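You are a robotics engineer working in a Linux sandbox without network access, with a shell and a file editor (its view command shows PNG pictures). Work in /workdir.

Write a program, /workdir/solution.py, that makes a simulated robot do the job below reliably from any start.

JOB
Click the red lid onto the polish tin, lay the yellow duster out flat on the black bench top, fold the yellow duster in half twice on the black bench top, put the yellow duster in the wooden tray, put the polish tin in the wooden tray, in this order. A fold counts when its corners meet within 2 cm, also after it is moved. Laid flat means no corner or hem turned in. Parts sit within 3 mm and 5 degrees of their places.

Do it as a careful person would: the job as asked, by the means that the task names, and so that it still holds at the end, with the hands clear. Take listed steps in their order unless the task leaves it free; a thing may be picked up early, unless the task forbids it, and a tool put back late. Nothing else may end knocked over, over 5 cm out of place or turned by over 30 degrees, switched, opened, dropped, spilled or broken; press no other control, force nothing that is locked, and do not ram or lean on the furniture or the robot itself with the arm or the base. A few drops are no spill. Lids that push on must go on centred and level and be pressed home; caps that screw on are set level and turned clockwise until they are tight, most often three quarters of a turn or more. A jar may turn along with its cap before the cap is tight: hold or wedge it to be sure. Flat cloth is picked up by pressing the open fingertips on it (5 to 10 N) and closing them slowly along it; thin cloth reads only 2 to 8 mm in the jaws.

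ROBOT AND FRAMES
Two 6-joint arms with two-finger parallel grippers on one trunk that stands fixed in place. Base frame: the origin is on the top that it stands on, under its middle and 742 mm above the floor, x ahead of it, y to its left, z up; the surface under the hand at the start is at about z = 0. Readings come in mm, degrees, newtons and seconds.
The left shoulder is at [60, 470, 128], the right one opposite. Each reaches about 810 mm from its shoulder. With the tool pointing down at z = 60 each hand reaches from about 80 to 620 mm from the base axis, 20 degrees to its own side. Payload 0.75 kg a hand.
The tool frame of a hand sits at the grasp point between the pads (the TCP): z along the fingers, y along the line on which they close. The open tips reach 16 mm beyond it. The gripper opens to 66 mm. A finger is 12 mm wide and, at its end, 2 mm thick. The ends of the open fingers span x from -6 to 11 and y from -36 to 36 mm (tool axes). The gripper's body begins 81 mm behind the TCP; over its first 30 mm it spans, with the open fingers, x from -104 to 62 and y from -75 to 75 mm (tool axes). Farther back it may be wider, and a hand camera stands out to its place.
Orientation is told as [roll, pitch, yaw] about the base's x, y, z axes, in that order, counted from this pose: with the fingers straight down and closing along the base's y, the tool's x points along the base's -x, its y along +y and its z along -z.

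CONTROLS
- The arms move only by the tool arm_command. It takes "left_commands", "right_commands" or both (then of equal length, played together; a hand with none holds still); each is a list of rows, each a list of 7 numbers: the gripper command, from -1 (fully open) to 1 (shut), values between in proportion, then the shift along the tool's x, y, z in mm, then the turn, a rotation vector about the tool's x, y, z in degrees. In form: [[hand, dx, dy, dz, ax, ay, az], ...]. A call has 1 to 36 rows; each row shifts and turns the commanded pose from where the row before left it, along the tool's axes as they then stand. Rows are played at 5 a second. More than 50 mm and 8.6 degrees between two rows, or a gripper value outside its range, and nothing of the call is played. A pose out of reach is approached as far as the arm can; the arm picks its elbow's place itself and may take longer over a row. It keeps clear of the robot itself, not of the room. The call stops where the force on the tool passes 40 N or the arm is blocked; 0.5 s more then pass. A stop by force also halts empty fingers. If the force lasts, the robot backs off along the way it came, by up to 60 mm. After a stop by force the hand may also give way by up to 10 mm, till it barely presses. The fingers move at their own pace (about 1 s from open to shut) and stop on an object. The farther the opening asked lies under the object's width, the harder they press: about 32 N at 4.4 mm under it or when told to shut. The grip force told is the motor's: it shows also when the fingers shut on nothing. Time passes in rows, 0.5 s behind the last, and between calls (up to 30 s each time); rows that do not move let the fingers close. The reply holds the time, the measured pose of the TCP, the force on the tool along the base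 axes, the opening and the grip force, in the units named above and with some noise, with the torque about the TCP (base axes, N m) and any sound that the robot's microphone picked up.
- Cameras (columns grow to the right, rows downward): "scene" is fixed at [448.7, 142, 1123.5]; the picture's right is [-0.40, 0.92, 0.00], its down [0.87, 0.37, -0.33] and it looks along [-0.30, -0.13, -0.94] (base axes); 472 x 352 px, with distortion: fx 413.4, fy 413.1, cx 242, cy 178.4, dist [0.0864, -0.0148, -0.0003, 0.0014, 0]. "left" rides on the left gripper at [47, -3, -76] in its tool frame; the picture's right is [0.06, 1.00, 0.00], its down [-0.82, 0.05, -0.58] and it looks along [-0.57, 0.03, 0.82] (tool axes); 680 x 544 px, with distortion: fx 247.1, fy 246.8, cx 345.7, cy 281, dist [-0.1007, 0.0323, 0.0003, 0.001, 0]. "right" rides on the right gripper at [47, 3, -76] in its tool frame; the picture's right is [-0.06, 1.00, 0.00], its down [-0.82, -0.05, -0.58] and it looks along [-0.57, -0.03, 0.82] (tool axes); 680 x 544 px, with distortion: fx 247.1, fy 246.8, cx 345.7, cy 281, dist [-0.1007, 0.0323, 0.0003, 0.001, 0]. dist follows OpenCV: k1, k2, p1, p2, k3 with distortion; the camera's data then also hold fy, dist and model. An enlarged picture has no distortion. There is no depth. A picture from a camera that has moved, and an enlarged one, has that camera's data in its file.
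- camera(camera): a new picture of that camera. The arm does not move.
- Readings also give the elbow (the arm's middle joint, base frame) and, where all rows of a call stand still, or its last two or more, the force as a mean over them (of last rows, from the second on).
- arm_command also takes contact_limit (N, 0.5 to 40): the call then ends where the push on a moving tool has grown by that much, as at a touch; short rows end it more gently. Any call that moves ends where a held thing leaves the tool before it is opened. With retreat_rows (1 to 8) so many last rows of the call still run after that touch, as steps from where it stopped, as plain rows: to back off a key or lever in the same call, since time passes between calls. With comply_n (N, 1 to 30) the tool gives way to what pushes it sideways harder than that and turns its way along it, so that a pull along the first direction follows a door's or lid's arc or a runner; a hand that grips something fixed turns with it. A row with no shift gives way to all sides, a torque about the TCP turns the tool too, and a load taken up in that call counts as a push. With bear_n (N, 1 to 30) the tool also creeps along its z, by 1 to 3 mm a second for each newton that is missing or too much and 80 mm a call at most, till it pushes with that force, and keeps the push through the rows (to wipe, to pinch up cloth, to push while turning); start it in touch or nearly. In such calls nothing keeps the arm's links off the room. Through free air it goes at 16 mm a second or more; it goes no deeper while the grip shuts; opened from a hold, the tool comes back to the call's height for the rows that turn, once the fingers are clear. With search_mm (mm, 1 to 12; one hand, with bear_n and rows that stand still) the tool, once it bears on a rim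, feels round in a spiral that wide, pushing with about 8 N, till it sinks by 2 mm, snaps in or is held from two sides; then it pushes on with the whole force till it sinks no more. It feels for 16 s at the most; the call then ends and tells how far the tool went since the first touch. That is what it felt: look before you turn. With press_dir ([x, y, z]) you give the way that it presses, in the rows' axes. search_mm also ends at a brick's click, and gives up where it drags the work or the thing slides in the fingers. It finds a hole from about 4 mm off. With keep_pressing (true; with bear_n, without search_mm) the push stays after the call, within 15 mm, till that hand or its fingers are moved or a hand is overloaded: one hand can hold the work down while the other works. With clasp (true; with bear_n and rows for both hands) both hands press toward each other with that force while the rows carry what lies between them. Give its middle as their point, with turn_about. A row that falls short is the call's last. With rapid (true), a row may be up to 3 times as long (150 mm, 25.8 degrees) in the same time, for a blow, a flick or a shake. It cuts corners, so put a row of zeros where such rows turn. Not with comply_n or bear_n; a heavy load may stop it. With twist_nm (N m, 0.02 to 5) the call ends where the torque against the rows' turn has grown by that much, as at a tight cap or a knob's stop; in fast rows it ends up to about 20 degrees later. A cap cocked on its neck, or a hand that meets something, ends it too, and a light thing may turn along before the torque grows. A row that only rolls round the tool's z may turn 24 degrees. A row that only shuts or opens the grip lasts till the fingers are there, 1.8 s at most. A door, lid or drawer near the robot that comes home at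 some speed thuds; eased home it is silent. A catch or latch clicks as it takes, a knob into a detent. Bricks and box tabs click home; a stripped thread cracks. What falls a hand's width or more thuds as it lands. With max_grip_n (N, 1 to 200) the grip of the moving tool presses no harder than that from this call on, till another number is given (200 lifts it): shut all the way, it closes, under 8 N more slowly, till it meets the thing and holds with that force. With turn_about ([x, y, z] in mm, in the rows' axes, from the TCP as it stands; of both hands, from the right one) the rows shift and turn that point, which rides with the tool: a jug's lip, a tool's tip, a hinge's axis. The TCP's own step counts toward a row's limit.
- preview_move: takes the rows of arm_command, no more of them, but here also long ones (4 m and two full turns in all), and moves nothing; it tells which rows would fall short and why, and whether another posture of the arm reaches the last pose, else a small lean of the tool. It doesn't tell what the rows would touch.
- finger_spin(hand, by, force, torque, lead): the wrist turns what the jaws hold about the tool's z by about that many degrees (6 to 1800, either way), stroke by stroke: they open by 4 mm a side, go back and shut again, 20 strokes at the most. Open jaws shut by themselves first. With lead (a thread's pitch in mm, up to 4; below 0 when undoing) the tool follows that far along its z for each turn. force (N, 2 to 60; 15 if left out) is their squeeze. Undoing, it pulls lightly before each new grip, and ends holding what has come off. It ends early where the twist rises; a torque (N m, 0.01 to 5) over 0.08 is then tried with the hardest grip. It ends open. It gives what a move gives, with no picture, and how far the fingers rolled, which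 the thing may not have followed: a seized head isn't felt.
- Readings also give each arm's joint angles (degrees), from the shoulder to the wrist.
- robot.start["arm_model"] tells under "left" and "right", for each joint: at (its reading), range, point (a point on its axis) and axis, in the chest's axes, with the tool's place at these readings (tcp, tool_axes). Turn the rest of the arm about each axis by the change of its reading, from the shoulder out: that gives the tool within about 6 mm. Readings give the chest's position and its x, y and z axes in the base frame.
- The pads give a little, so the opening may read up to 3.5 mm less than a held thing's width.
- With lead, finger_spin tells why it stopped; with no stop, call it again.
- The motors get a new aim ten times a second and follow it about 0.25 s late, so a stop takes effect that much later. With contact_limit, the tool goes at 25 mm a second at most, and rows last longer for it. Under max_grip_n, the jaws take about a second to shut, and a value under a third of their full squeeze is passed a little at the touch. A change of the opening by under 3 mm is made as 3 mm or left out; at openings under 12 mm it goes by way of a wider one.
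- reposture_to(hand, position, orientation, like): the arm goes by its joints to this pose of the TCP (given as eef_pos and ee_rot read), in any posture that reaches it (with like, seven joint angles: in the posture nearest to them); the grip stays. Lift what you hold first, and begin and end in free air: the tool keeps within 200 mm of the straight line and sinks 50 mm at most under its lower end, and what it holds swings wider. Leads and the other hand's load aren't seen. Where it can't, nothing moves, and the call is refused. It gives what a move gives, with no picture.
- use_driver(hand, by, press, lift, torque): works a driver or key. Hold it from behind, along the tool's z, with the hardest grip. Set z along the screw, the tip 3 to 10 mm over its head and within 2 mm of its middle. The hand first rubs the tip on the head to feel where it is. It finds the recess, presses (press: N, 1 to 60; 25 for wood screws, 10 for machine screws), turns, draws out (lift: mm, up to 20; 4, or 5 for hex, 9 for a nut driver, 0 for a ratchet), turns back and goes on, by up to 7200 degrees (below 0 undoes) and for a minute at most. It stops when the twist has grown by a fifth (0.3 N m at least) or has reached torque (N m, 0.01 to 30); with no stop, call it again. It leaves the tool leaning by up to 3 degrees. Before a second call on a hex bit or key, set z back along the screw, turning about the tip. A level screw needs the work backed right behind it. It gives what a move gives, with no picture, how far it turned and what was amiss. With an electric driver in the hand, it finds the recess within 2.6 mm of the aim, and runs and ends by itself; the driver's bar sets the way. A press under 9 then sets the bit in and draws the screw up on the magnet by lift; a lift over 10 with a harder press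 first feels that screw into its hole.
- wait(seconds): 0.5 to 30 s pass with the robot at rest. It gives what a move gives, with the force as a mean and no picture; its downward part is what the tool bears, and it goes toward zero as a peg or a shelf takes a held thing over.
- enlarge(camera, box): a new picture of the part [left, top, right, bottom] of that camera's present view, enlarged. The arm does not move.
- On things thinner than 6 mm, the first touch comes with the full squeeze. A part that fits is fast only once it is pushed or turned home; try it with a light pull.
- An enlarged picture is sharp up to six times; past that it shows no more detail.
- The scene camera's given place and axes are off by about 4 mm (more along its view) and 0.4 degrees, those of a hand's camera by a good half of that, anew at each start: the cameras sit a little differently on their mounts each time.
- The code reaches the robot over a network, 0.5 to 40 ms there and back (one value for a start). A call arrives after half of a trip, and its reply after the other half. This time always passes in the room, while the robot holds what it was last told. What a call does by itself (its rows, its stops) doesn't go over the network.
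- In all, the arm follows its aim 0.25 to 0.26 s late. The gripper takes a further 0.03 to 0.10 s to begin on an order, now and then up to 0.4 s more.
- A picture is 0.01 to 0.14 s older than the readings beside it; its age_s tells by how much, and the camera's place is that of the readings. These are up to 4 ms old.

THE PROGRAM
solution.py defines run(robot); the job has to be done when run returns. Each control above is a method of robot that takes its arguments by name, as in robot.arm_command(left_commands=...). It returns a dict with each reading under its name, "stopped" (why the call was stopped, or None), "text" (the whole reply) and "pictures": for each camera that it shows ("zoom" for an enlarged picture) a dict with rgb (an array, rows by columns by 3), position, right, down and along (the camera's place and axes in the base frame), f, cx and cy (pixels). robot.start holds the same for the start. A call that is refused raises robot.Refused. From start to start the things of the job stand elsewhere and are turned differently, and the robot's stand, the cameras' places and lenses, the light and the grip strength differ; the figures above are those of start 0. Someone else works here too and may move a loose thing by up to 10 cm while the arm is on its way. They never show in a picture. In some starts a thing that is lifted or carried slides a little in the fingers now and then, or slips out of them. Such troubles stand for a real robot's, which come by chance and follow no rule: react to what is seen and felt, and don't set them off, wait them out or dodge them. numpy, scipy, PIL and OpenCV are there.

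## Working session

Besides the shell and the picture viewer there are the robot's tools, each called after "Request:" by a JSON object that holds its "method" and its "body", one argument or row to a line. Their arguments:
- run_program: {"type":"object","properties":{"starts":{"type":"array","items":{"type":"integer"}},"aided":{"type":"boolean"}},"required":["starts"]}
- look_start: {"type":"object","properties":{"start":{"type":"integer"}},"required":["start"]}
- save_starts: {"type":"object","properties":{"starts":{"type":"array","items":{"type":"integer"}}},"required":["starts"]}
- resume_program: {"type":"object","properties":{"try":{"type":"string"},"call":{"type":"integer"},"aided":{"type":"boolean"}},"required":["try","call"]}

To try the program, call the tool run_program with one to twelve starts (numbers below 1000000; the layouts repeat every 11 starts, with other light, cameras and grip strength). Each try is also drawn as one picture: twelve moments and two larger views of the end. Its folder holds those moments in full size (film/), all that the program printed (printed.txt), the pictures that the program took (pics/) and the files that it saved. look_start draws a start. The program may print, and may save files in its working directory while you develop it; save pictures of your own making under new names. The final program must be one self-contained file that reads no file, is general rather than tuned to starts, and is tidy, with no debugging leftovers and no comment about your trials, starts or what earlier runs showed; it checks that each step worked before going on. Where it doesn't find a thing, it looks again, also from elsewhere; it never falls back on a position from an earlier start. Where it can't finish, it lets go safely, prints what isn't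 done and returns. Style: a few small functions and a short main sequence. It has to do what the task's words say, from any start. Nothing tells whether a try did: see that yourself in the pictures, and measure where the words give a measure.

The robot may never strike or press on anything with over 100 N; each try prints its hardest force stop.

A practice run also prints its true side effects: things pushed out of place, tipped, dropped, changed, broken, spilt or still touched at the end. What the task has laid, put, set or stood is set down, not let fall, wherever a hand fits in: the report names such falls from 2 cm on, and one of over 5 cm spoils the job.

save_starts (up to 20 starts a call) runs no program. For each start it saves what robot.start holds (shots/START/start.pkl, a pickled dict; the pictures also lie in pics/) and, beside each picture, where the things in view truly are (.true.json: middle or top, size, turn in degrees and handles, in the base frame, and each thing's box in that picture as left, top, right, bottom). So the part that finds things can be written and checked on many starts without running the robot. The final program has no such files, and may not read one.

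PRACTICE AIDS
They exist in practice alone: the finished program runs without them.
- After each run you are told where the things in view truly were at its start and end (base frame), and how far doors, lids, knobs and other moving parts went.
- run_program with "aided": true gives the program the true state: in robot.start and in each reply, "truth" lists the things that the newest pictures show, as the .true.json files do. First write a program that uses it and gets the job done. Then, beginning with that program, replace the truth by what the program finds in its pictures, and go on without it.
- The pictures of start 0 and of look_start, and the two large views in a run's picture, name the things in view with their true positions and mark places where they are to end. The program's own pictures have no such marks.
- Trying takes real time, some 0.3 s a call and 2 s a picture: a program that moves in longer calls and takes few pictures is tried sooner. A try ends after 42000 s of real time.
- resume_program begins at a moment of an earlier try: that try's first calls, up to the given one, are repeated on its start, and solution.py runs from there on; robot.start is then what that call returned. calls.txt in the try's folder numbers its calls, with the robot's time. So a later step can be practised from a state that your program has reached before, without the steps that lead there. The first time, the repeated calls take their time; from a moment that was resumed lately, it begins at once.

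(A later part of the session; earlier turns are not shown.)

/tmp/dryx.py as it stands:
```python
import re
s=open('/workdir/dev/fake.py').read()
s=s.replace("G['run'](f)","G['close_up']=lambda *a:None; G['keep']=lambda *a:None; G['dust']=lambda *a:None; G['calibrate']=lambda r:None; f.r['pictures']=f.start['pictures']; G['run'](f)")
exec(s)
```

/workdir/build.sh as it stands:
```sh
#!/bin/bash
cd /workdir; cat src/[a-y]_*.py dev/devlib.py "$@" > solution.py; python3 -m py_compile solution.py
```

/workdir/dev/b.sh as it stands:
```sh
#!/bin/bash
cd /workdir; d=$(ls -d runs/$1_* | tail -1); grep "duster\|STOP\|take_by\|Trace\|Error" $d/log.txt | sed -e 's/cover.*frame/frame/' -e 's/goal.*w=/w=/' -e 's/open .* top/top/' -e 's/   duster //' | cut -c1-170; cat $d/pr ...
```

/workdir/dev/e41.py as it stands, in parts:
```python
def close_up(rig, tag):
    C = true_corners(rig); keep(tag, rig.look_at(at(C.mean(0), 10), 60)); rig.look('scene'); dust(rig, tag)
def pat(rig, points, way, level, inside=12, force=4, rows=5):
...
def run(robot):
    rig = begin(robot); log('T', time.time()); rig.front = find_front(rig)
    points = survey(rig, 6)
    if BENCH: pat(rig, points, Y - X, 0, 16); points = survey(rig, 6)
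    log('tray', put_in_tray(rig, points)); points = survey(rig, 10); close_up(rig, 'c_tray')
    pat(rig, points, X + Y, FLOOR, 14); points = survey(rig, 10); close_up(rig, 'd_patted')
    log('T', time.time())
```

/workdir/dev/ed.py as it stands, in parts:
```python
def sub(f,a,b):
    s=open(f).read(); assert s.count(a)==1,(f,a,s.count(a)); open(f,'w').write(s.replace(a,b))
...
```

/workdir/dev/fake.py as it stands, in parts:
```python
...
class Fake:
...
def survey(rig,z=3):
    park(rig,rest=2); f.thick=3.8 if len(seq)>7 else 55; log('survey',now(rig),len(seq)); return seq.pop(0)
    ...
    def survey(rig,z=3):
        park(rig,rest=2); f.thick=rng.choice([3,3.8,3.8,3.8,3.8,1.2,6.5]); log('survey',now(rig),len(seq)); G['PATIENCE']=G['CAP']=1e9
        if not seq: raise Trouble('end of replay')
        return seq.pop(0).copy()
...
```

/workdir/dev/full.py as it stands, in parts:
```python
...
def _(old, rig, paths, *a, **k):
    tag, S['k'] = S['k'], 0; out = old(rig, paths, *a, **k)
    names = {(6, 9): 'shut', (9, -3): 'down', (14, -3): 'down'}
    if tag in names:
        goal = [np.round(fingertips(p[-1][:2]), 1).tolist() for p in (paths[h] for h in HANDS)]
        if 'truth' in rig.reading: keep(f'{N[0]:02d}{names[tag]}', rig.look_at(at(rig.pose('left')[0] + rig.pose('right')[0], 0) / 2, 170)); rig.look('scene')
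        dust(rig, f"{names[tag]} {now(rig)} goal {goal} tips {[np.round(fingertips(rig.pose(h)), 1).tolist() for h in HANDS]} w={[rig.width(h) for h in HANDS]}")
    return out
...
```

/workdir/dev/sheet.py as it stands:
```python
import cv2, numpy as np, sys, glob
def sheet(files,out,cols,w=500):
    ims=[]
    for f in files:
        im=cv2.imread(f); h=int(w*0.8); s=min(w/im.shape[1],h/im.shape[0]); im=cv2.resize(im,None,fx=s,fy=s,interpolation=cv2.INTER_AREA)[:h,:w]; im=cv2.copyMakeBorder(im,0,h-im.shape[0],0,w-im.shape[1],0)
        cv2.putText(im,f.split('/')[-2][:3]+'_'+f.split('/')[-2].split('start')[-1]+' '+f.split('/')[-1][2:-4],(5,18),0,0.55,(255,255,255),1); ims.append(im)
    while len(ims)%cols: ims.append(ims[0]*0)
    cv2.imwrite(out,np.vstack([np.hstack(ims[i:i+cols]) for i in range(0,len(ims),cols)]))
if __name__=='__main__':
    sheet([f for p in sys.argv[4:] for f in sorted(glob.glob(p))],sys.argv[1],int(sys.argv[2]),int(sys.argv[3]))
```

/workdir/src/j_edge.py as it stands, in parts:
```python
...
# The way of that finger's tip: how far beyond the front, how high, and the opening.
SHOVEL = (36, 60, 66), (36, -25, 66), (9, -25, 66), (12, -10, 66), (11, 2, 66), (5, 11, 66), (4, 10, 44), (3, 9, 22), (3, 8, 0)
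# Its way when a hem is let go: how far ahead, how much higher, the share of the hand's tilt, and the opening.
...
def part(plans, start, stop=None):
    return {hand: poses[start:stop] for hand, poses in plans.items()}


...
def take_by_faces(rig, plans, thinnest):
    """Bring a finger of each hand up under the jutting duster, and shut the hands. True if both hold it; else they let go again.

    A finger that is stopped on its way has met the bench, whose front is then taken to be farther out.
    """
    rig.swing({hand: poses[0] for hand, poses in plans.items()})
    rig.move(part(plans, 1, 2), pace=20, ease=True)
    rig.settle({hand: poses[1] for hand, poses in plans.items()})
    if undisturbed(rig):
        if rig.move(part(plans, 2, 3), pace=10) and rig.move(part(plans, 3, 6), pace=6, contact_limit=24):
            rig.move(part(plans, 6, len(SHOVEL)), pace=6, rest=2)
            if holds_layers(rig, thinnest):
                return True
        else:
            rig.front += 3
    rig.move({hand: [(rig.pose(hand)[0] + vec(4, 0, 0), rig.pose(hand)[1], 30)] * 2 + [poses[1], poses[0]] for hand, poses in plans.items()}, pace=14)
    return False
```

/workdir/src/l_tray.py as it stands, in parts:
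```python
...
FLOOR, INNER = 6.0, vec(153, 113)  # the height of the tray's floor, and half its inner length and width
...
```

```bash
cd /workdir; dev/b.sh 073; python3 dev/sheet.py v/z.png 5 384 'runs/073_start301/k_s*.png'
```

```text
LIE 1 t=441 frame=[165.4 160.8] [[110, 2, 1], [117, -2, 21], [115, 1, 22], [113, 2, 6]] top 22.0 pairs 6 all 22 xy 8
LIE 2 t=458 frame=[163.5 161.8] [[418, 28, -12], [428, 24, 12], [433, 27, 7], [427, 26, -1]] top 17.0 pairs 14 all 26 xy 15
st0 front [440.   -5.3  48.2] rear [394.3  -6.6  94.8] w=65.3 [[418, 28, -12], [428, 24, 12], [433, 27, 7], [427, 26, -1]] top 17.0 pairs 14 all 26 xy 15
st1a front [448.5 -10.3 -24.2] rear [402.3 -10.1  21.9] w=65.3 [[418, 28, -12], [428, 24, 12], [433, 27, 7], [427, 26, -1]] top 17.0 pairs 14 all 26 xy 15
st1b front [445.7  -7.3 -25.7] rear [399.4  -7.3  20.4] w=65.3 [[419, 29, -11], [429, 24, 13], [433, 28, 6], [427, 27, 0]] top 15.0 pairs 14 all 26 xy 14
st2 front [418.4  -6.3 -25.6] rear [372.4  -6.   20.7] w=65.3 [[419, 29, -11], [429, 24, 13], [433, 28, 6], [427, 27, 0]] top 15.0 pairs 14 all 26 xy 14
st3 front [420.8  -8.1  -8.3] rear [374.4  -8.   37.6] w=65.3 [[422, 28, -9], [428, 21, 19], [428, 25, 20], [427, 26, 4]] top 20.0 pairs 14 all 30 xy 9
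st4 front [420.6  -8.1   8.1] rear [374.3  -7.9  54.1] w=65.3 [[425, 28, 6], [423, 22, 26], [420, 27, 26], [422, 26, 14]] top 26.0 pairs 9 all 21 xy 6
st5 front [416.9  -7.4  17.7] rear [370.3  -7.6  63.4] w=65.3 [[418, 27, 20], [406, 16, 40], [408, 24, 36], [414, 25, 25]] top 40.0 pairs 9 all 26 xy 16
st6 front [414.8  -9.9  24.4] rear [383.5  -9.4  54.8] w=43.6 [[407, 19, 31], [385, -2, 41], [398, 13, 45], [404, 17, 35]] top 45.0 pairs 20 all 32 xy 30
st7 front [413.2  -8.7  11.6] rear [398.   -8.6  26.7] w=21.4 [[417, 24, 12], [380, 0, 32], [392, 17, 25], [413, 23, 18]] top 33.0 pairs 22 all 48 xy 44
st8 front [412.2 -10.6  12. ] rear [408.7 -10.6  15.6] w=5.0 [[418, 21, 11], [383, -20, 5], [397, 10, 15], [418, 22, 14]] top 28.0 pairs 35 all 55 xy 55
```

View /workdir/v/z.png

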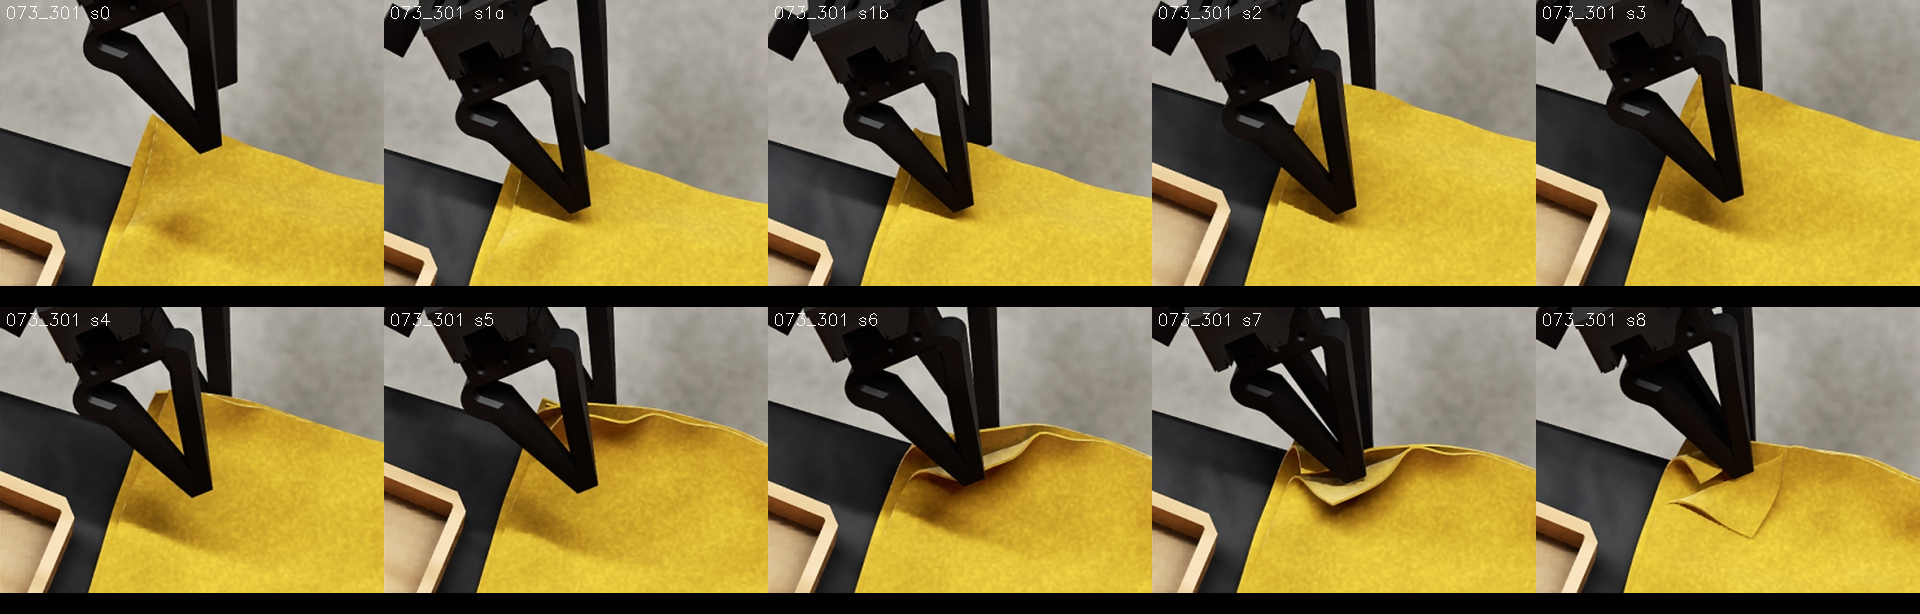

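```bash
cd /workdir; python3 - <<'EOF'
import sys; sys.path.insert(0,'dev')
from ed import *
f='src/j_edge.py'
sub(f,'(12, -10, 66), (11, 2, 66), (5, 11, 66), (4, 10, 44), (3, 9, 22), (3, 8, 0)','(12, -10, 66), (11, -2, 66), (8, -2, 44), (5, 0, 22), (3, 3, 0)')
sub(f,'part(plans, 3, 6)','part(plans, 3, 5)')
sub(f,'part(plans, 6, len(SHOVEL))','part(plans, 5, len(SHOVEL))')
sub('dev/full.py',"{(6, 9): 'shut', (9, -3): 'down', (14, -3): 'down'}","{(5, 8): 'shut', (8, -3): 'down', (13, -3): 'down'}")
sub('dev/e41.py',"    pat(rig, points, X + Y, FLOOR, 14); points = survey(rig, 10); close_up(rig, 'd_patted')\n","")
EOF
./build.sh dev/full.py dev/cached.py dev/e41.py; SEQ="[rect(vec(196,-75,0),157,157,-2),rect(vec(352,-55,0),157,157,0),rect(tray.middle,157,157,0)]" python3 /tmp/dryx.py 4; sed -i "s/-e 's\/goal.\*w=\/w=\/'/-e 's\/goal.*tips\/tips\/'/; s/cut -c1-170/cut -c1-200/" dev/b.sh; cat dev/b.sh
```

```text
time 41 calls 18 left 8
#!/bin/bash
cd /workdir; d=$(ls -d runs/$1_* | tail -1); grep "duster\|STOP\|take_by\|Trace\|Error" $d/log.txt | sed -e 's/cover.*frame/frame/' -e 's/goal.*tips/tips/' -e 's/open .* top/top/' -e 's/   duster //' | cut -c1-200; cat $d/printed.txt
```

Request:
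{"method": "resume_program", "body": {
  "try": "069_start301",
  "call": 300,
  "aided": true
}}

```text
start 301: the program ran to its end; ended at 487 s after 45 calls; force stops 0; side effects: none; picture: runs/074_start301/film.png
truly, at the start (base frame, mm): polish tin middle [314.0, -193.0, 18.0], turned 44.0 degrees; polish tin lid middle [216.0, -525.0, 7.0], turned -7.0 degrees; yellow duster middle [-140.0, -101.0, 24.0], its own corners [[-86.0, -123.0, 1.0], [-107.0, 2.0, 2.0], [-109.0, -140.0, 25.0], [-179.0, -208.0, 1.0]], 19% lying open; black bench top top [90.0, -100.0, 0.0], turned 90.0 degrees; wooden tray top [213.0, 179.0, 6.0], turned 85.0 degrees; wooden tray middle [213.0, 179.0, 14.0], turned 85.0 degrees
truly, at the end (base frame, mm): polish tin middle [282.0, -542.0, 18.0], turned -2.0 degrees; polish tin lid middle [282.0, -542.0, 33.0], turned 9.0 degrees; yellow duster middle [190.0, 180.0, 10.0], its own corners [[264.0, 251.0, 7.0], [265.0, 246.0, 24.0], [269.0, 252.0, 19.0], [266.0, 250.0, 11.0]], 27% lying open; black bench top top [90.0, -100.0, 0.0], turned 90.0 degrees; wooden tray top [213.0, 179.0, 6.0], turned 85.0 degrees; wooden tray middle [213.0, 179.0, 14.0], turned 85.0 degrees
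```

```bash
cd /workdir; dev/b.sh 074
```

```text
LIE 1 t=441 frame=[165.4 160.8] [[110, 2, 1], [117, -2, 21], [115, 1, 22], [113, 2, 6]] top 22.0 pairs 6 all 22 xy 8
LIE 2 t=458 frame=[163.6 161.4] [[419, 28, -10], [427, 24, 13], [432, 28, 8], [426, 26, 0]] top 16.0 pairs 12 all 25 xy 13
> take_by_faces t=458 3.3
shut t=471 tips [[410.8, -9.4, 15.9], [412.1, -108.9, 11.3]] w=[4.3, 5.6] [[420, 26, 15], [423, 20, 29], [423, 27, 28], [421, 23, 22]] top 31.0 pairs 8 all 16 xy 7
< take_by_faces True
hang w=[4.3, 5.3] [[89, 266, 183], [85, 261, 194], [87, 267, 193], [88, 264, 187]] top 196.0 pairs 6 all 13 xy 6
down t=480 tips [[238.3, 217.4, 26.0], [230.1, 118.2, 26.5]] w=[4.3, 5.3] [[248, 252, 29], [244, 247, 42], [246, 253, 41], [246, 249, 35]] top 48.0 pairs 7 all 14 xy 6
LIE 3 t=486 frame=[162.4 162.4] [[264, 251, 7], [265, 246, 24], [269, 252, 19], [266, 250, 11]] top 24.0 pairs 9 all 18 xy 7
LIE 4 t=486 frame=[162.4 162.5] [[264, 251, 7], [265, 246, 24], [269, 252, 19], [266, 250, 11]] top 24.0 pairs 9 all 18 xy 7
c_tray [[264, 251, 7], [265, 246, 24], [269, 252, 19], [266, 250, 11]] top 24.0 pairs 9 all 18 xy 7
```

```bash
cd /workdir; ls; wc -l src/*; cat final.sh build.sh; cat dev/e40.py
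```

```text
__pycache__
build.sh
dev
final.sh
old
pics
runs
shots
solution.py
src
start0
v
  237 src/a_geometry.py
  124 src/b_calib.py
  141 src/c_rig.py
   64 src/d_setup.py
  103 src/e_find.py
  157 src/f_tin.py
  135 src/g_shape.py
  195 src/h_handle.py
  249 src/i_flatten.py
  160 src/j_edge.py
   93 src/k_fold.py
  135 src/l_tray.py
   38 src/m_main.py
 1831 total
#!/bin/bash
cd /workdir; cat src/[a-y]_*.py > solution.py; python3 -m py_compile solution.py
#!/bin/bash
cd /workdir; cat src/[a-y]_*.py dev/devlib.py "$@" > solution.py; python3 -m py_compile solution.py
def close_up(rig, tag):
    C = true_corners(rig); keep(tag, rig.look_at(at(C.mean(0), 10), 60)); rig.look('scene'); dust(rig, tag)
def pat(rig, points, way, level, inside=12, force=4, rows=5):
    quad = corners(points); tip = quad[(quad @ way).argmax()]; out = unit(tip - quad.mean(0))
    spot = at(tip - (inside + 32) * out, level + 10)
    poses = (touching(spot, aim(yaw, lean)) for lean in LEANS for yaw in yaws_for(rig.far, spot, bearing(out)))
    (point, rot), way = pull_in(rig.far, poses, 32 * out, None)
    hover(rig, {rig.far: (point, rot)}, 0.0, 1.5)
    rig.move({rig.far: [(point, rot), (point + way, rot)]}, pace=8); show(rig, 'skimmed', [rig.far]); rig.look('scene'); dust(rig, 'skimmed')
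    rig.grip([rig.far], 0, rows, **pressing(rig, [rig.far], force)); show(rig, 'pressed', [rig.far]); rig.look('scene'); dust(rig, 'pressed')
    rig.lift([rig.far], 60)
def run(robot):
    rig = begin(robot); log('T', time.time()); rig.front = find_front(rig)
    points = survey(rig, 6); close_up(rig, 'a_bench')
    for k, (inside, force, rows) in enumerate(((12, 4, 5), (12, 10, 20), (22, 10, 5))):
        pat(rig, points, Y - X, 0, inside, force, rows); points = survey(rig, 6); close_up(rig, f'b_{k}')
    log('T', time.time())
```

```bash
cd /workdir; cat src/j_edge.py src/l_tray.py src/m_main.py
```

```text
# ---------------------------------------------------------------- taking the duster by its faces, at the bench's front

LIP = 24.0  # how far the duster is slid over the front, so that a finger gets under it
# The way of that finger's tip: how far beyond the front, how high, and the opening.
SHOVEL = (36, 60, 66), (36, -25, 66), (9, -25, 66), (12, -10, 66), (11, -2, 66), (8, -2, 44), (5, 0, 22), (3, 3, 0)
# Its way when a hem is let go: how far ahead, how much higher, the share of the hand's tilt, and the opening.
RELEASE = (-1, 3, 0.9, 22), (-6, 21, 0.6, 28), (-8, 77, 0, 28)
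TWO_LAYERS, ALL_LAYERS = 1.7, 3.3  # the least that jaws read with the strip between them, and with the twice folded duster
Station = namedtuple("Station", "tip way tilt opening", defaults=[0.0])  # of a hand's front fingertip, tilted outward along a way


def find_front(rig):
    """The x at which the dark bench ends ahead of the robot; None if it does not end within easy reach."""
    picture, grid = rig.look_at(vec(400, 0, 0), 110), Map((400, 0), 60, 0.5)
    shade, bare = grid.draw(picture, np.float32(picture["rgb"].min(2)), np.float32(~coloured(picture, *YELLOW)))
    rise = np.diff(gaussian_filter1d(np.median(shade * bare + 50 * (1 - bare), axis=0), 3))
    edge = grid.place((rise.argmax() + 0.5, grid.size / 2))
    return min(edge[0], on_level(picture, project(picture, edge), -28)[0, 0]) if rise.max() > 3 else None


def crossings(points, spot, line):
    """Where a line through a spot inside the outline enters and leaves it."""
    ahead, close = (points - spot) @ line, np.abs((points - spot) @ np.cross(line, Z)) < 12
    return [spot + np.median(np.append(ahead[close & (ahead * sign > 0)], 0)) * line for sign in (-1, 1)]


def side_toward(points, way):
    """The way in which that side of a rectangular outline faces which is turned most nearly to a given way."""
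    box = frame(points)
    return max(unit(box - np.roll(box, 1, 0)), key=lambda normal: normal @ way)


def slide(rig, hand, start, goal, twist=0.0):
    """Press the open fingers on the folded duster and slide it to a goal, turning it by an angle. True if that could be done."""
    yaw, steps = outward(hand, goal) - twist / 2, int(max(norm(goal - start) / 12, abs(twist) / 7)) + 2
    paths = ([touching(start + share * (goal - start) + 4 * Z, aim(yaw + share * twist, lean)) for share in np.r_[0, 0, 0, 0, np.linspace(0, 1, steps), 1]]
             for lean in (0, 8, 16, 24, 32))
    path = first(path for path in paths if reachable(hand, *path[0]) and reachable(hand, *path[-1]))
    if path is None:
        return False
    hover(rig, {hand: raised(path[0], 8)}, WIDEST, 6)
    there = undisturbed(rig)
    if there:
        rig.move({hand: [path[0]]}, pace=8)
        landed, press = at(rig.pose(hand)[0] - path[0][0], 0), pressing(rig, [hand], 5)
        rig.nudge({hand: path}, keep_pressing=True, **press)
        point, rot = rig.pose(hand)
        rig.nudge({hand: [(point, rot)] + [(at(path[-1][0] + landed, point[2]), rot)] * 2}, **press)
    rig.lift([hand], 60)
    return there


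def swivel(rig, spots, middle, goal, twist):
    """Press the shut fingers of both hands on their spots, and turn the duster by an angle while its middle goes to a goal. True if that could be done."""
    shares, paths = np.r_[0, 0, 0, np.linspace(0, 1, 5 + int(abs(twist) * norm(spots[rig.near] - middle) / 700)), 1], {}
    for hand, spot in spots.items():
        fences = [(middle + share * (goal - middle), (1 + 0.015 * share) * turn(share * twist * Z) @ (spot - middle)) for share in shares]
        options = ([touching(sum(fence), aim(yaw + (share - 0.5) * twist, lean, outward(hand, sum(fence)))) for share, fence in zip(shares, fences)]
                   for lean in LEANS for yaw in outward(hand, spot) + vec(0, 45, -45))
        paths[hand] = first(path for path in options if all(has_room(*pose, fence) and reachable(hand, *pose) for pose, fence in zip(path, fences)))
    done = all(paths.values()) and press_on(rig, {hand: Pull(path[0], None) for hand, path in paths.items()})
    if done:
        rig.nudge(paths, bear_n=4)
        rig.lift(paths, 60)
    return done


def bring_to_front(rig, points, way, length, lane=None):
    """Slide the folded duster till the side that faces along a way juts out over the front, at y = lane if given. Its outline, or None.

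    What juts out sags, so it is reckoned from the opposite side and the duster's length.
    """
    for leeway in (1, 1, 1, 1, 1.3, 1.6, 2):
        way, middle = side_toward(points, way), frame(points).mean(0)
        edge, twist = crossings(points, middle, way)[0] + length * way, -bearing(way)
        goal = vec(rig.front + LIP, middle[1] if lane is None else lane, 0)
        if max(abs(edge[0] - goal[0]) / 4.5, abs(edge[1] - goal[1]) / 12, abs(twist) / 3.5) < leeway:
            return points
        behind = max(78, edge[0] - rig.front + 50)
        if slide(rig, rig.near, edge - behind * way, goal - behind * X, twist):
            way = X
        points = survey(rig, 6)
    return None


def holds_at_front(rig, points, insets):
    """For each hand, the place on the bench's front where it takes the duster, so far from its sides (far hand first)."""
    way, holds = side_toward(points, X), {}
    inner = crossings(points, frame(points).mean(0), way)[1] - 32 * way
    for hand, inset in zip((rig.far, rig.near), insets):
        out = np.cross(Z, way) * side(hand)
        spot = crossings(points, inner, out)[1] - inset * out
        holds[hand] = spot + (rig.front - spot[0]) / way[0] * way
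    return holds


def shovelling(hold, tilt):
    return [Station(hold + vec(beyond, 0, z), X, tilt, opening) for beyond, z, opening in SHOVEL]


def letting_go(last):
    return [Station(last.tip + ahead * last.way + z * Z, last.way, share * last.tilt, opening) for ahead, z, share, opening in RELEASE]


def posed(hand, station, lean):
    """The pose and opening of a hand at a station, where it leans away from the other hand."""
    rot = turn(station.tilt * np.cross(Z, station.way)) @ aim(bearing(station.way) - 90 * side(hand) * np.sign(station.way[0]), lean)
    return *tipped(station.tip - station.opening / 2 * rot[:, 1] * np.sign(rot[:, 1] @ station.way), rot), station.opening


def within_reach(hand, point, rot):
    """Whether a pose is reached with the wrist bent, and neither close to the shoulder nor at full stretch."""
    wrist = point - TOOL * rot[:, 2] - SHOULDER[hand]
    return norm(wrist[:2]) > 105 and norm(wrist) < 598 and has_room(point, rot) and reachable(hand, point, rot) and inverse(hand, point, rot)[4] > 14


def lean_pairs(courses):
    """The pairs of leans with which the hands can pass their stations side by side."""
    leans = [[lean for lean in range(11, 49, 2) if all(within_reach(hand, *posed(hand, station, lean)[:2]) for station in courses[hand])] for hand in HANDS]
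    apart = norm(courses["left"][0].tip - courses["right"][0].tip)
    return [vec(*pair) for pair in product(*leans) if apart + sum(97 * np.sin(a) - 104 * np.cos(a) for a in np.radians(pair)) > 19]


def part(plans, start, stop=None):
    return {hand: poses[start:stop] for hand, poses in plans.items()}


def plan_courses(courses, middle):
    """The poses in which both hands pass their stations; None if they cannot. Their leans may change a little at the middle station."""
    options = [(a, b) for a, b in product(lean_pairs(part(courses, 0, middle)), lean_pairs(part(courses, middle))) if np.abs(a - b).max() < 15]
    if not options:
        return None
    before, after = min(options, key=lambda option: np.abs(option[0] - option[1]).sum() + np.max(option) + 0.1 * np.sum(option))
    return {hand: [posed(hand, station, (before if k < middle else after)[i]) for k, station in enumerate(courses[hand])] for i, hand in enumerate(HANDS)}


def holds_layers(rig, thinnest):
    """Whether both hands hold the duster. The far one is at its corners: if its jaws read less than `thinnest`, a layer is out."""
    return holds_cloth(rig, rig.near) and rig.width(rig.far) > thinnest


def take_by_faces(rig, plans, thinnest):
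    """Bring a finger of each hand up under the jutting duster, and shut the hands. True if both hold it; else they let go again.

    A finger that is stopped on its way has met the bench, whose front is then taken to be farther out.
    """
    rig.swing({hand: poses[0] for hand, poses in plans.items()})
    rig.move(part(plans, 1, 2), pace=20, ease=True)
    rig.settle({hand: poses[1] for hand, poses in plans.items()})
    if undisturbed(rig):
        if rig.move(part(plans, 2, 3), pace=10) and rig.move(part(plans, 3, 5), pace=6, contact_limit=24):
            rig.move(part(plans, 5, len(SHOVEL)), pace=6, rest=2)
            if holds_layers(rig, thinnest):
                return True
        else:
            rig.front += 3
    rig.move({hand: [(rig.pose(hand)[0] + vec(4, 0, 0), rig.pose(hand)[1], 30)] * 2 + [poses[1], poses[0]] for hand, poses in plans.items()}, pace=14)
    return False


# ---------------------------------------------------------------- the tray

FLOOR, INNER = 6.0, vec(153, 113)  # the height of the tray's floor, and half its inner length and width
Tray = namedtuple("Tray", "middle length across")  # `length` points ahead, `across` away from where the duster is folded
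Berth = namedtuple("Berth", "middle way run_up")  # where the duster is laid, along which way, and how much earlier it touches down
SCOOP, BITE = Pinch(52, 9, 14, layers=FOUR_LAYERS, gap=20), 36.0  # the folded duster is held so far from its last crease
# The way of the fingertips that hold it, on the bench and then in the tray: how far ahead, how high, the hands' tilt, the share of the run-up.
ASCENT = (SCOOP.opening / 2, 7, 6, 0), (0, 45, 6, 0), (-14, 110, 6, 0), (-20, 170, 10, 0)
DESCENT = (-169, 166, 20, 1), (-169, 142, 20, 1), (-139, 118, 20, 1), (-109, 103, 20, 1), (-73, 76, 16, 0.5), (-36, 41, 10, 0), (-12, 18, 6, 0), (0, 12, 3, 0)
LEAVING = (12, 12, 0, 0), (25, 12, 0, 0), (28, 30, 0, 0), (28, 90, 0, 0)


def locate_tray(rig):
    park(rig)
    middle, angle = search(rig, find_tray, "tray")
    length = heading(angle) * np.sign(heading(angle)[0])
    return Tray(middle, length, np.cross(length, Z) * side(rig.near))


def room_in(tray, points):
    """How far the outermost of the points lies inside the tray's walls."""
    return (INNER - np.abs((points - tray.middle) @ np.column_stack([tray.length, tray.across]))).min()


def plan_carrier(hand, hold, middle, crease, berth, lean):
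    """The poses in which a hand gathers up its end of the crease, rises, lays the duster in a berth and leaves; None if it cannot."""
    end = berth.middle + turn(wrap(bearing(berth.way) - bearing(crease)) * Z) @ (hold - middle)
    poses = [reaching(hand, place + (ahead - share * berth.run_up) * way + z * Z, yaw, (yaw,), (lean,), None, tilt * np.cross(Z, way))
             for place, way, course in ((hold, crease, ASCENT), (end, berth.way, DESCENT + LEAVING))
             for yaw in [bearing(way) + 90 * side(hand)] for ahead, z, tilt, share in course]
    if not all(poses) or min(norm((backed(pose, TOOL)[0] - SHOULDER[hand])[:2]) for pose in poses) < 105:
        return None
    return Plan(poses[0], poses[1:len(ASCENT) + 1], poses[len(ASCENT) + 1:-4], [(*pose, width) for pose, width in zip(poses[-4:], (30, 56, 56, 56))])


def plan_carry(rig, points, crease, berths, deeper):
    """The poses in which both hands take the folded duster by its last crease to one of the berths, leaning as evenly as they can."""
    holds, middle = {}, frame(points).mean(0)
    for hand, inset in ((rig.far, 16 + deeper / 4), (rig.near, 23 + deeper / 2)):
        out = np.cross(crease, Z) * side(hand)
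        edge = crossings(points, crossings(points, middle, crease)[1] - 32 * crease, out)[1]
        holds[hand] = crossings(points, edge - 35 * out, crease)[1] + (35 - inset) * out - (BITE + deeper) * crease
    plans = ({hand: plan_carrier(hand, holds[hand], middle, crease, berth, lean if hand == rig.near else 62 + deeper / 2 - lean) for hand in HANDS}
             for lean in range(32, 52, 3) for berth in berths)
    return first(plan for plan in plans if all(plan.values()))


def berths_in(rig, tray):
    """Berths that leave one end of the tray free. Where the tray stands far back, the loose ends are drawn in over its front rim."""
    places = ((50, 36), (60, 30)) if tray.middle[0] < 110 else ((20, 0), (-20, 0))
    return [Berth(at(tray.middle + along * tray.length - aside * tray.across, FLOOR), turn(angle * side(rig.near) * Z) @ -tray.length, run_up)
            for along, run_up in places for aside, angle in ((0, 0), (10, 0), (5, 6), (20, 0), (13, 6), (0, -6), (6, 12))]


def lane_beside(rig, tray):
    """The y at which the folded duster lies at the bench's front: as far toward the tray as leaves room between them."""
    square = [vec(rig.front + LIP - behind, aside, 0) for behind in range(0, 157, 26) for aside in (-78, 78)]
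    return next(y for y in np.arange(30, -400, -5) * side(rig.far) if max(room_in(tray, point + y * Y) for point in square) < -28)


# The way of the fingertips that hold the hems: how far ahead of where they take it, or short of where they leave it, how high, and their tilt.
HOIST = (-5, 50, 32), (-40, 120, 14), (-70, 176, 0)
LOWER = (160, 172, -10), (160, 148, -10), (135, 124, -13), (105, 103, -16), (70, 77, -18), (34, 43, -20), (12, 23, -20), (0, 17, -20)


def places_in(rig, tray):
    """Places for the folded duster that leave one end of the tray free and the hands clear of the other, each with the way it is laid."""
    ways = sorted(product((-38, -22, 22, 34), (1, -1)), key=lambda way: abs(tray.middle[0] + way[0] - 180) + 50 * (way[0] * way[1] > 30) - 8 * way[1])
    return [(at(tray.middle + along * tray.length - aside * tray.across, FLOOR), sign * turn(angle * side(rig.near) * Z) @ tray.length)
            for aside, angle in ((0, 0), (12, 0), (5, 7), (0, -7), (20, 0), (5, 13), (-4, -13), (0, -19), (0, 19)) for along, sign in ways]


def carry_by_faces(rig, points, tray, deeper):
    """Take the folded duster by the hems that jut out over the front, and lay it in the tray. False if a layer slipped out on the way."""
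    front, middle, holds = side_toward(points, X), frame(points).mean(0), holds_at_front(rig, points, (29 + deeper, 19))

    def course(hold, place, way, tilt, share):
        ahead, aside = np.array([front, np.cross(Z, front)]) @ (hold + 7 * X - middle)
        end = place + ahead * way + aside * np.cross(Z, way) * np.sign(way[0])
        up = [Station(hold + vec(beyond, 0, z), X, angle) for beyond, z, angle in HOIST]
        down = [Station(end - short * way + z * Z, -way, share * angle) for short, z, angle in LOWER]
        past_trunk = down[0]._replace(tip=down[0].tip + max(0, 170 - place[0] + 100 * way[0]) * X)
        return shovelling(hold, tilt) + up + [past_trunk] + down + letting_go(down[-1])

    hung = len(SHOVEL) + len(HOIST)
    plans = first(plan_courses({hand: course(hold, *place, tilt, share) for hand, hold in holds.items()}, hung)
                  for tilt, share in ((45, 1), (45, 0.5), (38, 0.7), (35, 0.2)) for place in places_in(rig, tray))
    if not (plans and take_by_faces(rig, plans, ALL_LAYERS)):
        return True
    follow(rig, part(plans, len(SHOVEL), hung + 2), 28, rest=3)
    follow(rig, part(plans, hung + 2, -len(RELEASE)), 24)
    whole = holds_layers(rig, ALL_LAYERS - 0.3)
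    rig.move(part(plans, -len(RELEASE)), pace=12)
    return whole


def put_in_tray(rig, points):
    """Lay the folded duster into the tray with both hands. True if it lies there, still folded."""
    held = side_toward(points, side(rig.far) * Y if rig.front else -X)
    length = norm(np.subtract(*crossings(points, frame(points).mean(0), held)))
    for attempt in range(7):
        tray, middle, held = locate_tray(rig), frame(points).mean(0), side_toward(points, held)
        if room_in(tray, points) > -3:
            return True
        if room_in(tray, middle) > 30:
            slide(rig, rig.far, at(middle, FLOOR), at(tray.middle + 22 * tray.length, FLOOR))
        elif rig.front:
            if (jutting := bring_to_front(rig, points, held, length, lane_beside(rig, tray))) is not None:
                held = X
                if not carry_by_faces(rig, jutting, locate_tray(rig), 5 * (attempt % 3)):
                    break
        elif plans := plan_carry(rig, points, held, berths_in(rig, tray), 4 * (attempt % 3)):
            lift_and_lay(rig, plans, SCOOP, middle)
        else:
            slide(rig, rig.near, middle, vec(250, 70 * side(rig.near), 0))
        points = survey(rig, 10)
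        if not is_packet(points, 6):
            break
    return False


def pack_tin(rig):
    """Stand the tin in the free end of the tray; the near hand first passes it to where the far one can reach it."""
    for _ in range(8):
        tray, tin, points = locate_tray(rig), find_tin(rig), survey(rig, 10)
        if room_in(tray, tin) > 22:
            return
        if norm((tin - SHOULDER[rig.far])[:2]) < 565:
            places = [tray.middle + along * tray.length + across * tray.across for along in (-108, 108) for across in (-45, 0, 45)]
            move_tin(rig, rig.far, tin, at(min(places, key=lambda place: depth(points, place)), FLOOR), 44)
        else:
            move_tin(rig, rig.near, tin, vec(260, 25 * side(rig.near), 0), 12)
    raise Trouble("the tin is not in the tray")


# ---------------------------------------------------------------- the job

def pack_duster(rig):
    """Lay the duster out, fold it twice and put it in the tray, beginning anew wherever the folds are spoilt."""
    clear_bench(rig)
    while True:
        packet = fold_twice(rig, lay_out(rig))
        if packet is not None and put_in_tray(rig, packet):
            return


def give_up(rig):
    """Bring whatever is held down to the bench, and let go of it."""
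    for hand in HANDS:
        point, rot = rig.pose(hand)
        if rig.opening[hand] == 0 and holds_cloth(rig, hand):
            rig.move({hand: [(at(point, TIP + 3), rot)]}, pace=8, contact_limit=8)
            rig.grip([hand], WIDEST)


STEPS = (("the lid is not on the tin", close_tin),
         ("the duster is not folded and in the tray", pack_duster),
         ("the tin is not in the tray", pack_tin))


def run(robot):
    rig, left = Rig(robot), list(STEPS)
    try:
        get_ready(rig)
        while left:
            left[0][1](rig)
            left.pop(0)
    except (Trouble, robot.Refused) as trouble:
        print(f"Stopped, as {trouble}:", "; ".join(name for name, _ in left))
        give_up(rig)
    park(rig)
```

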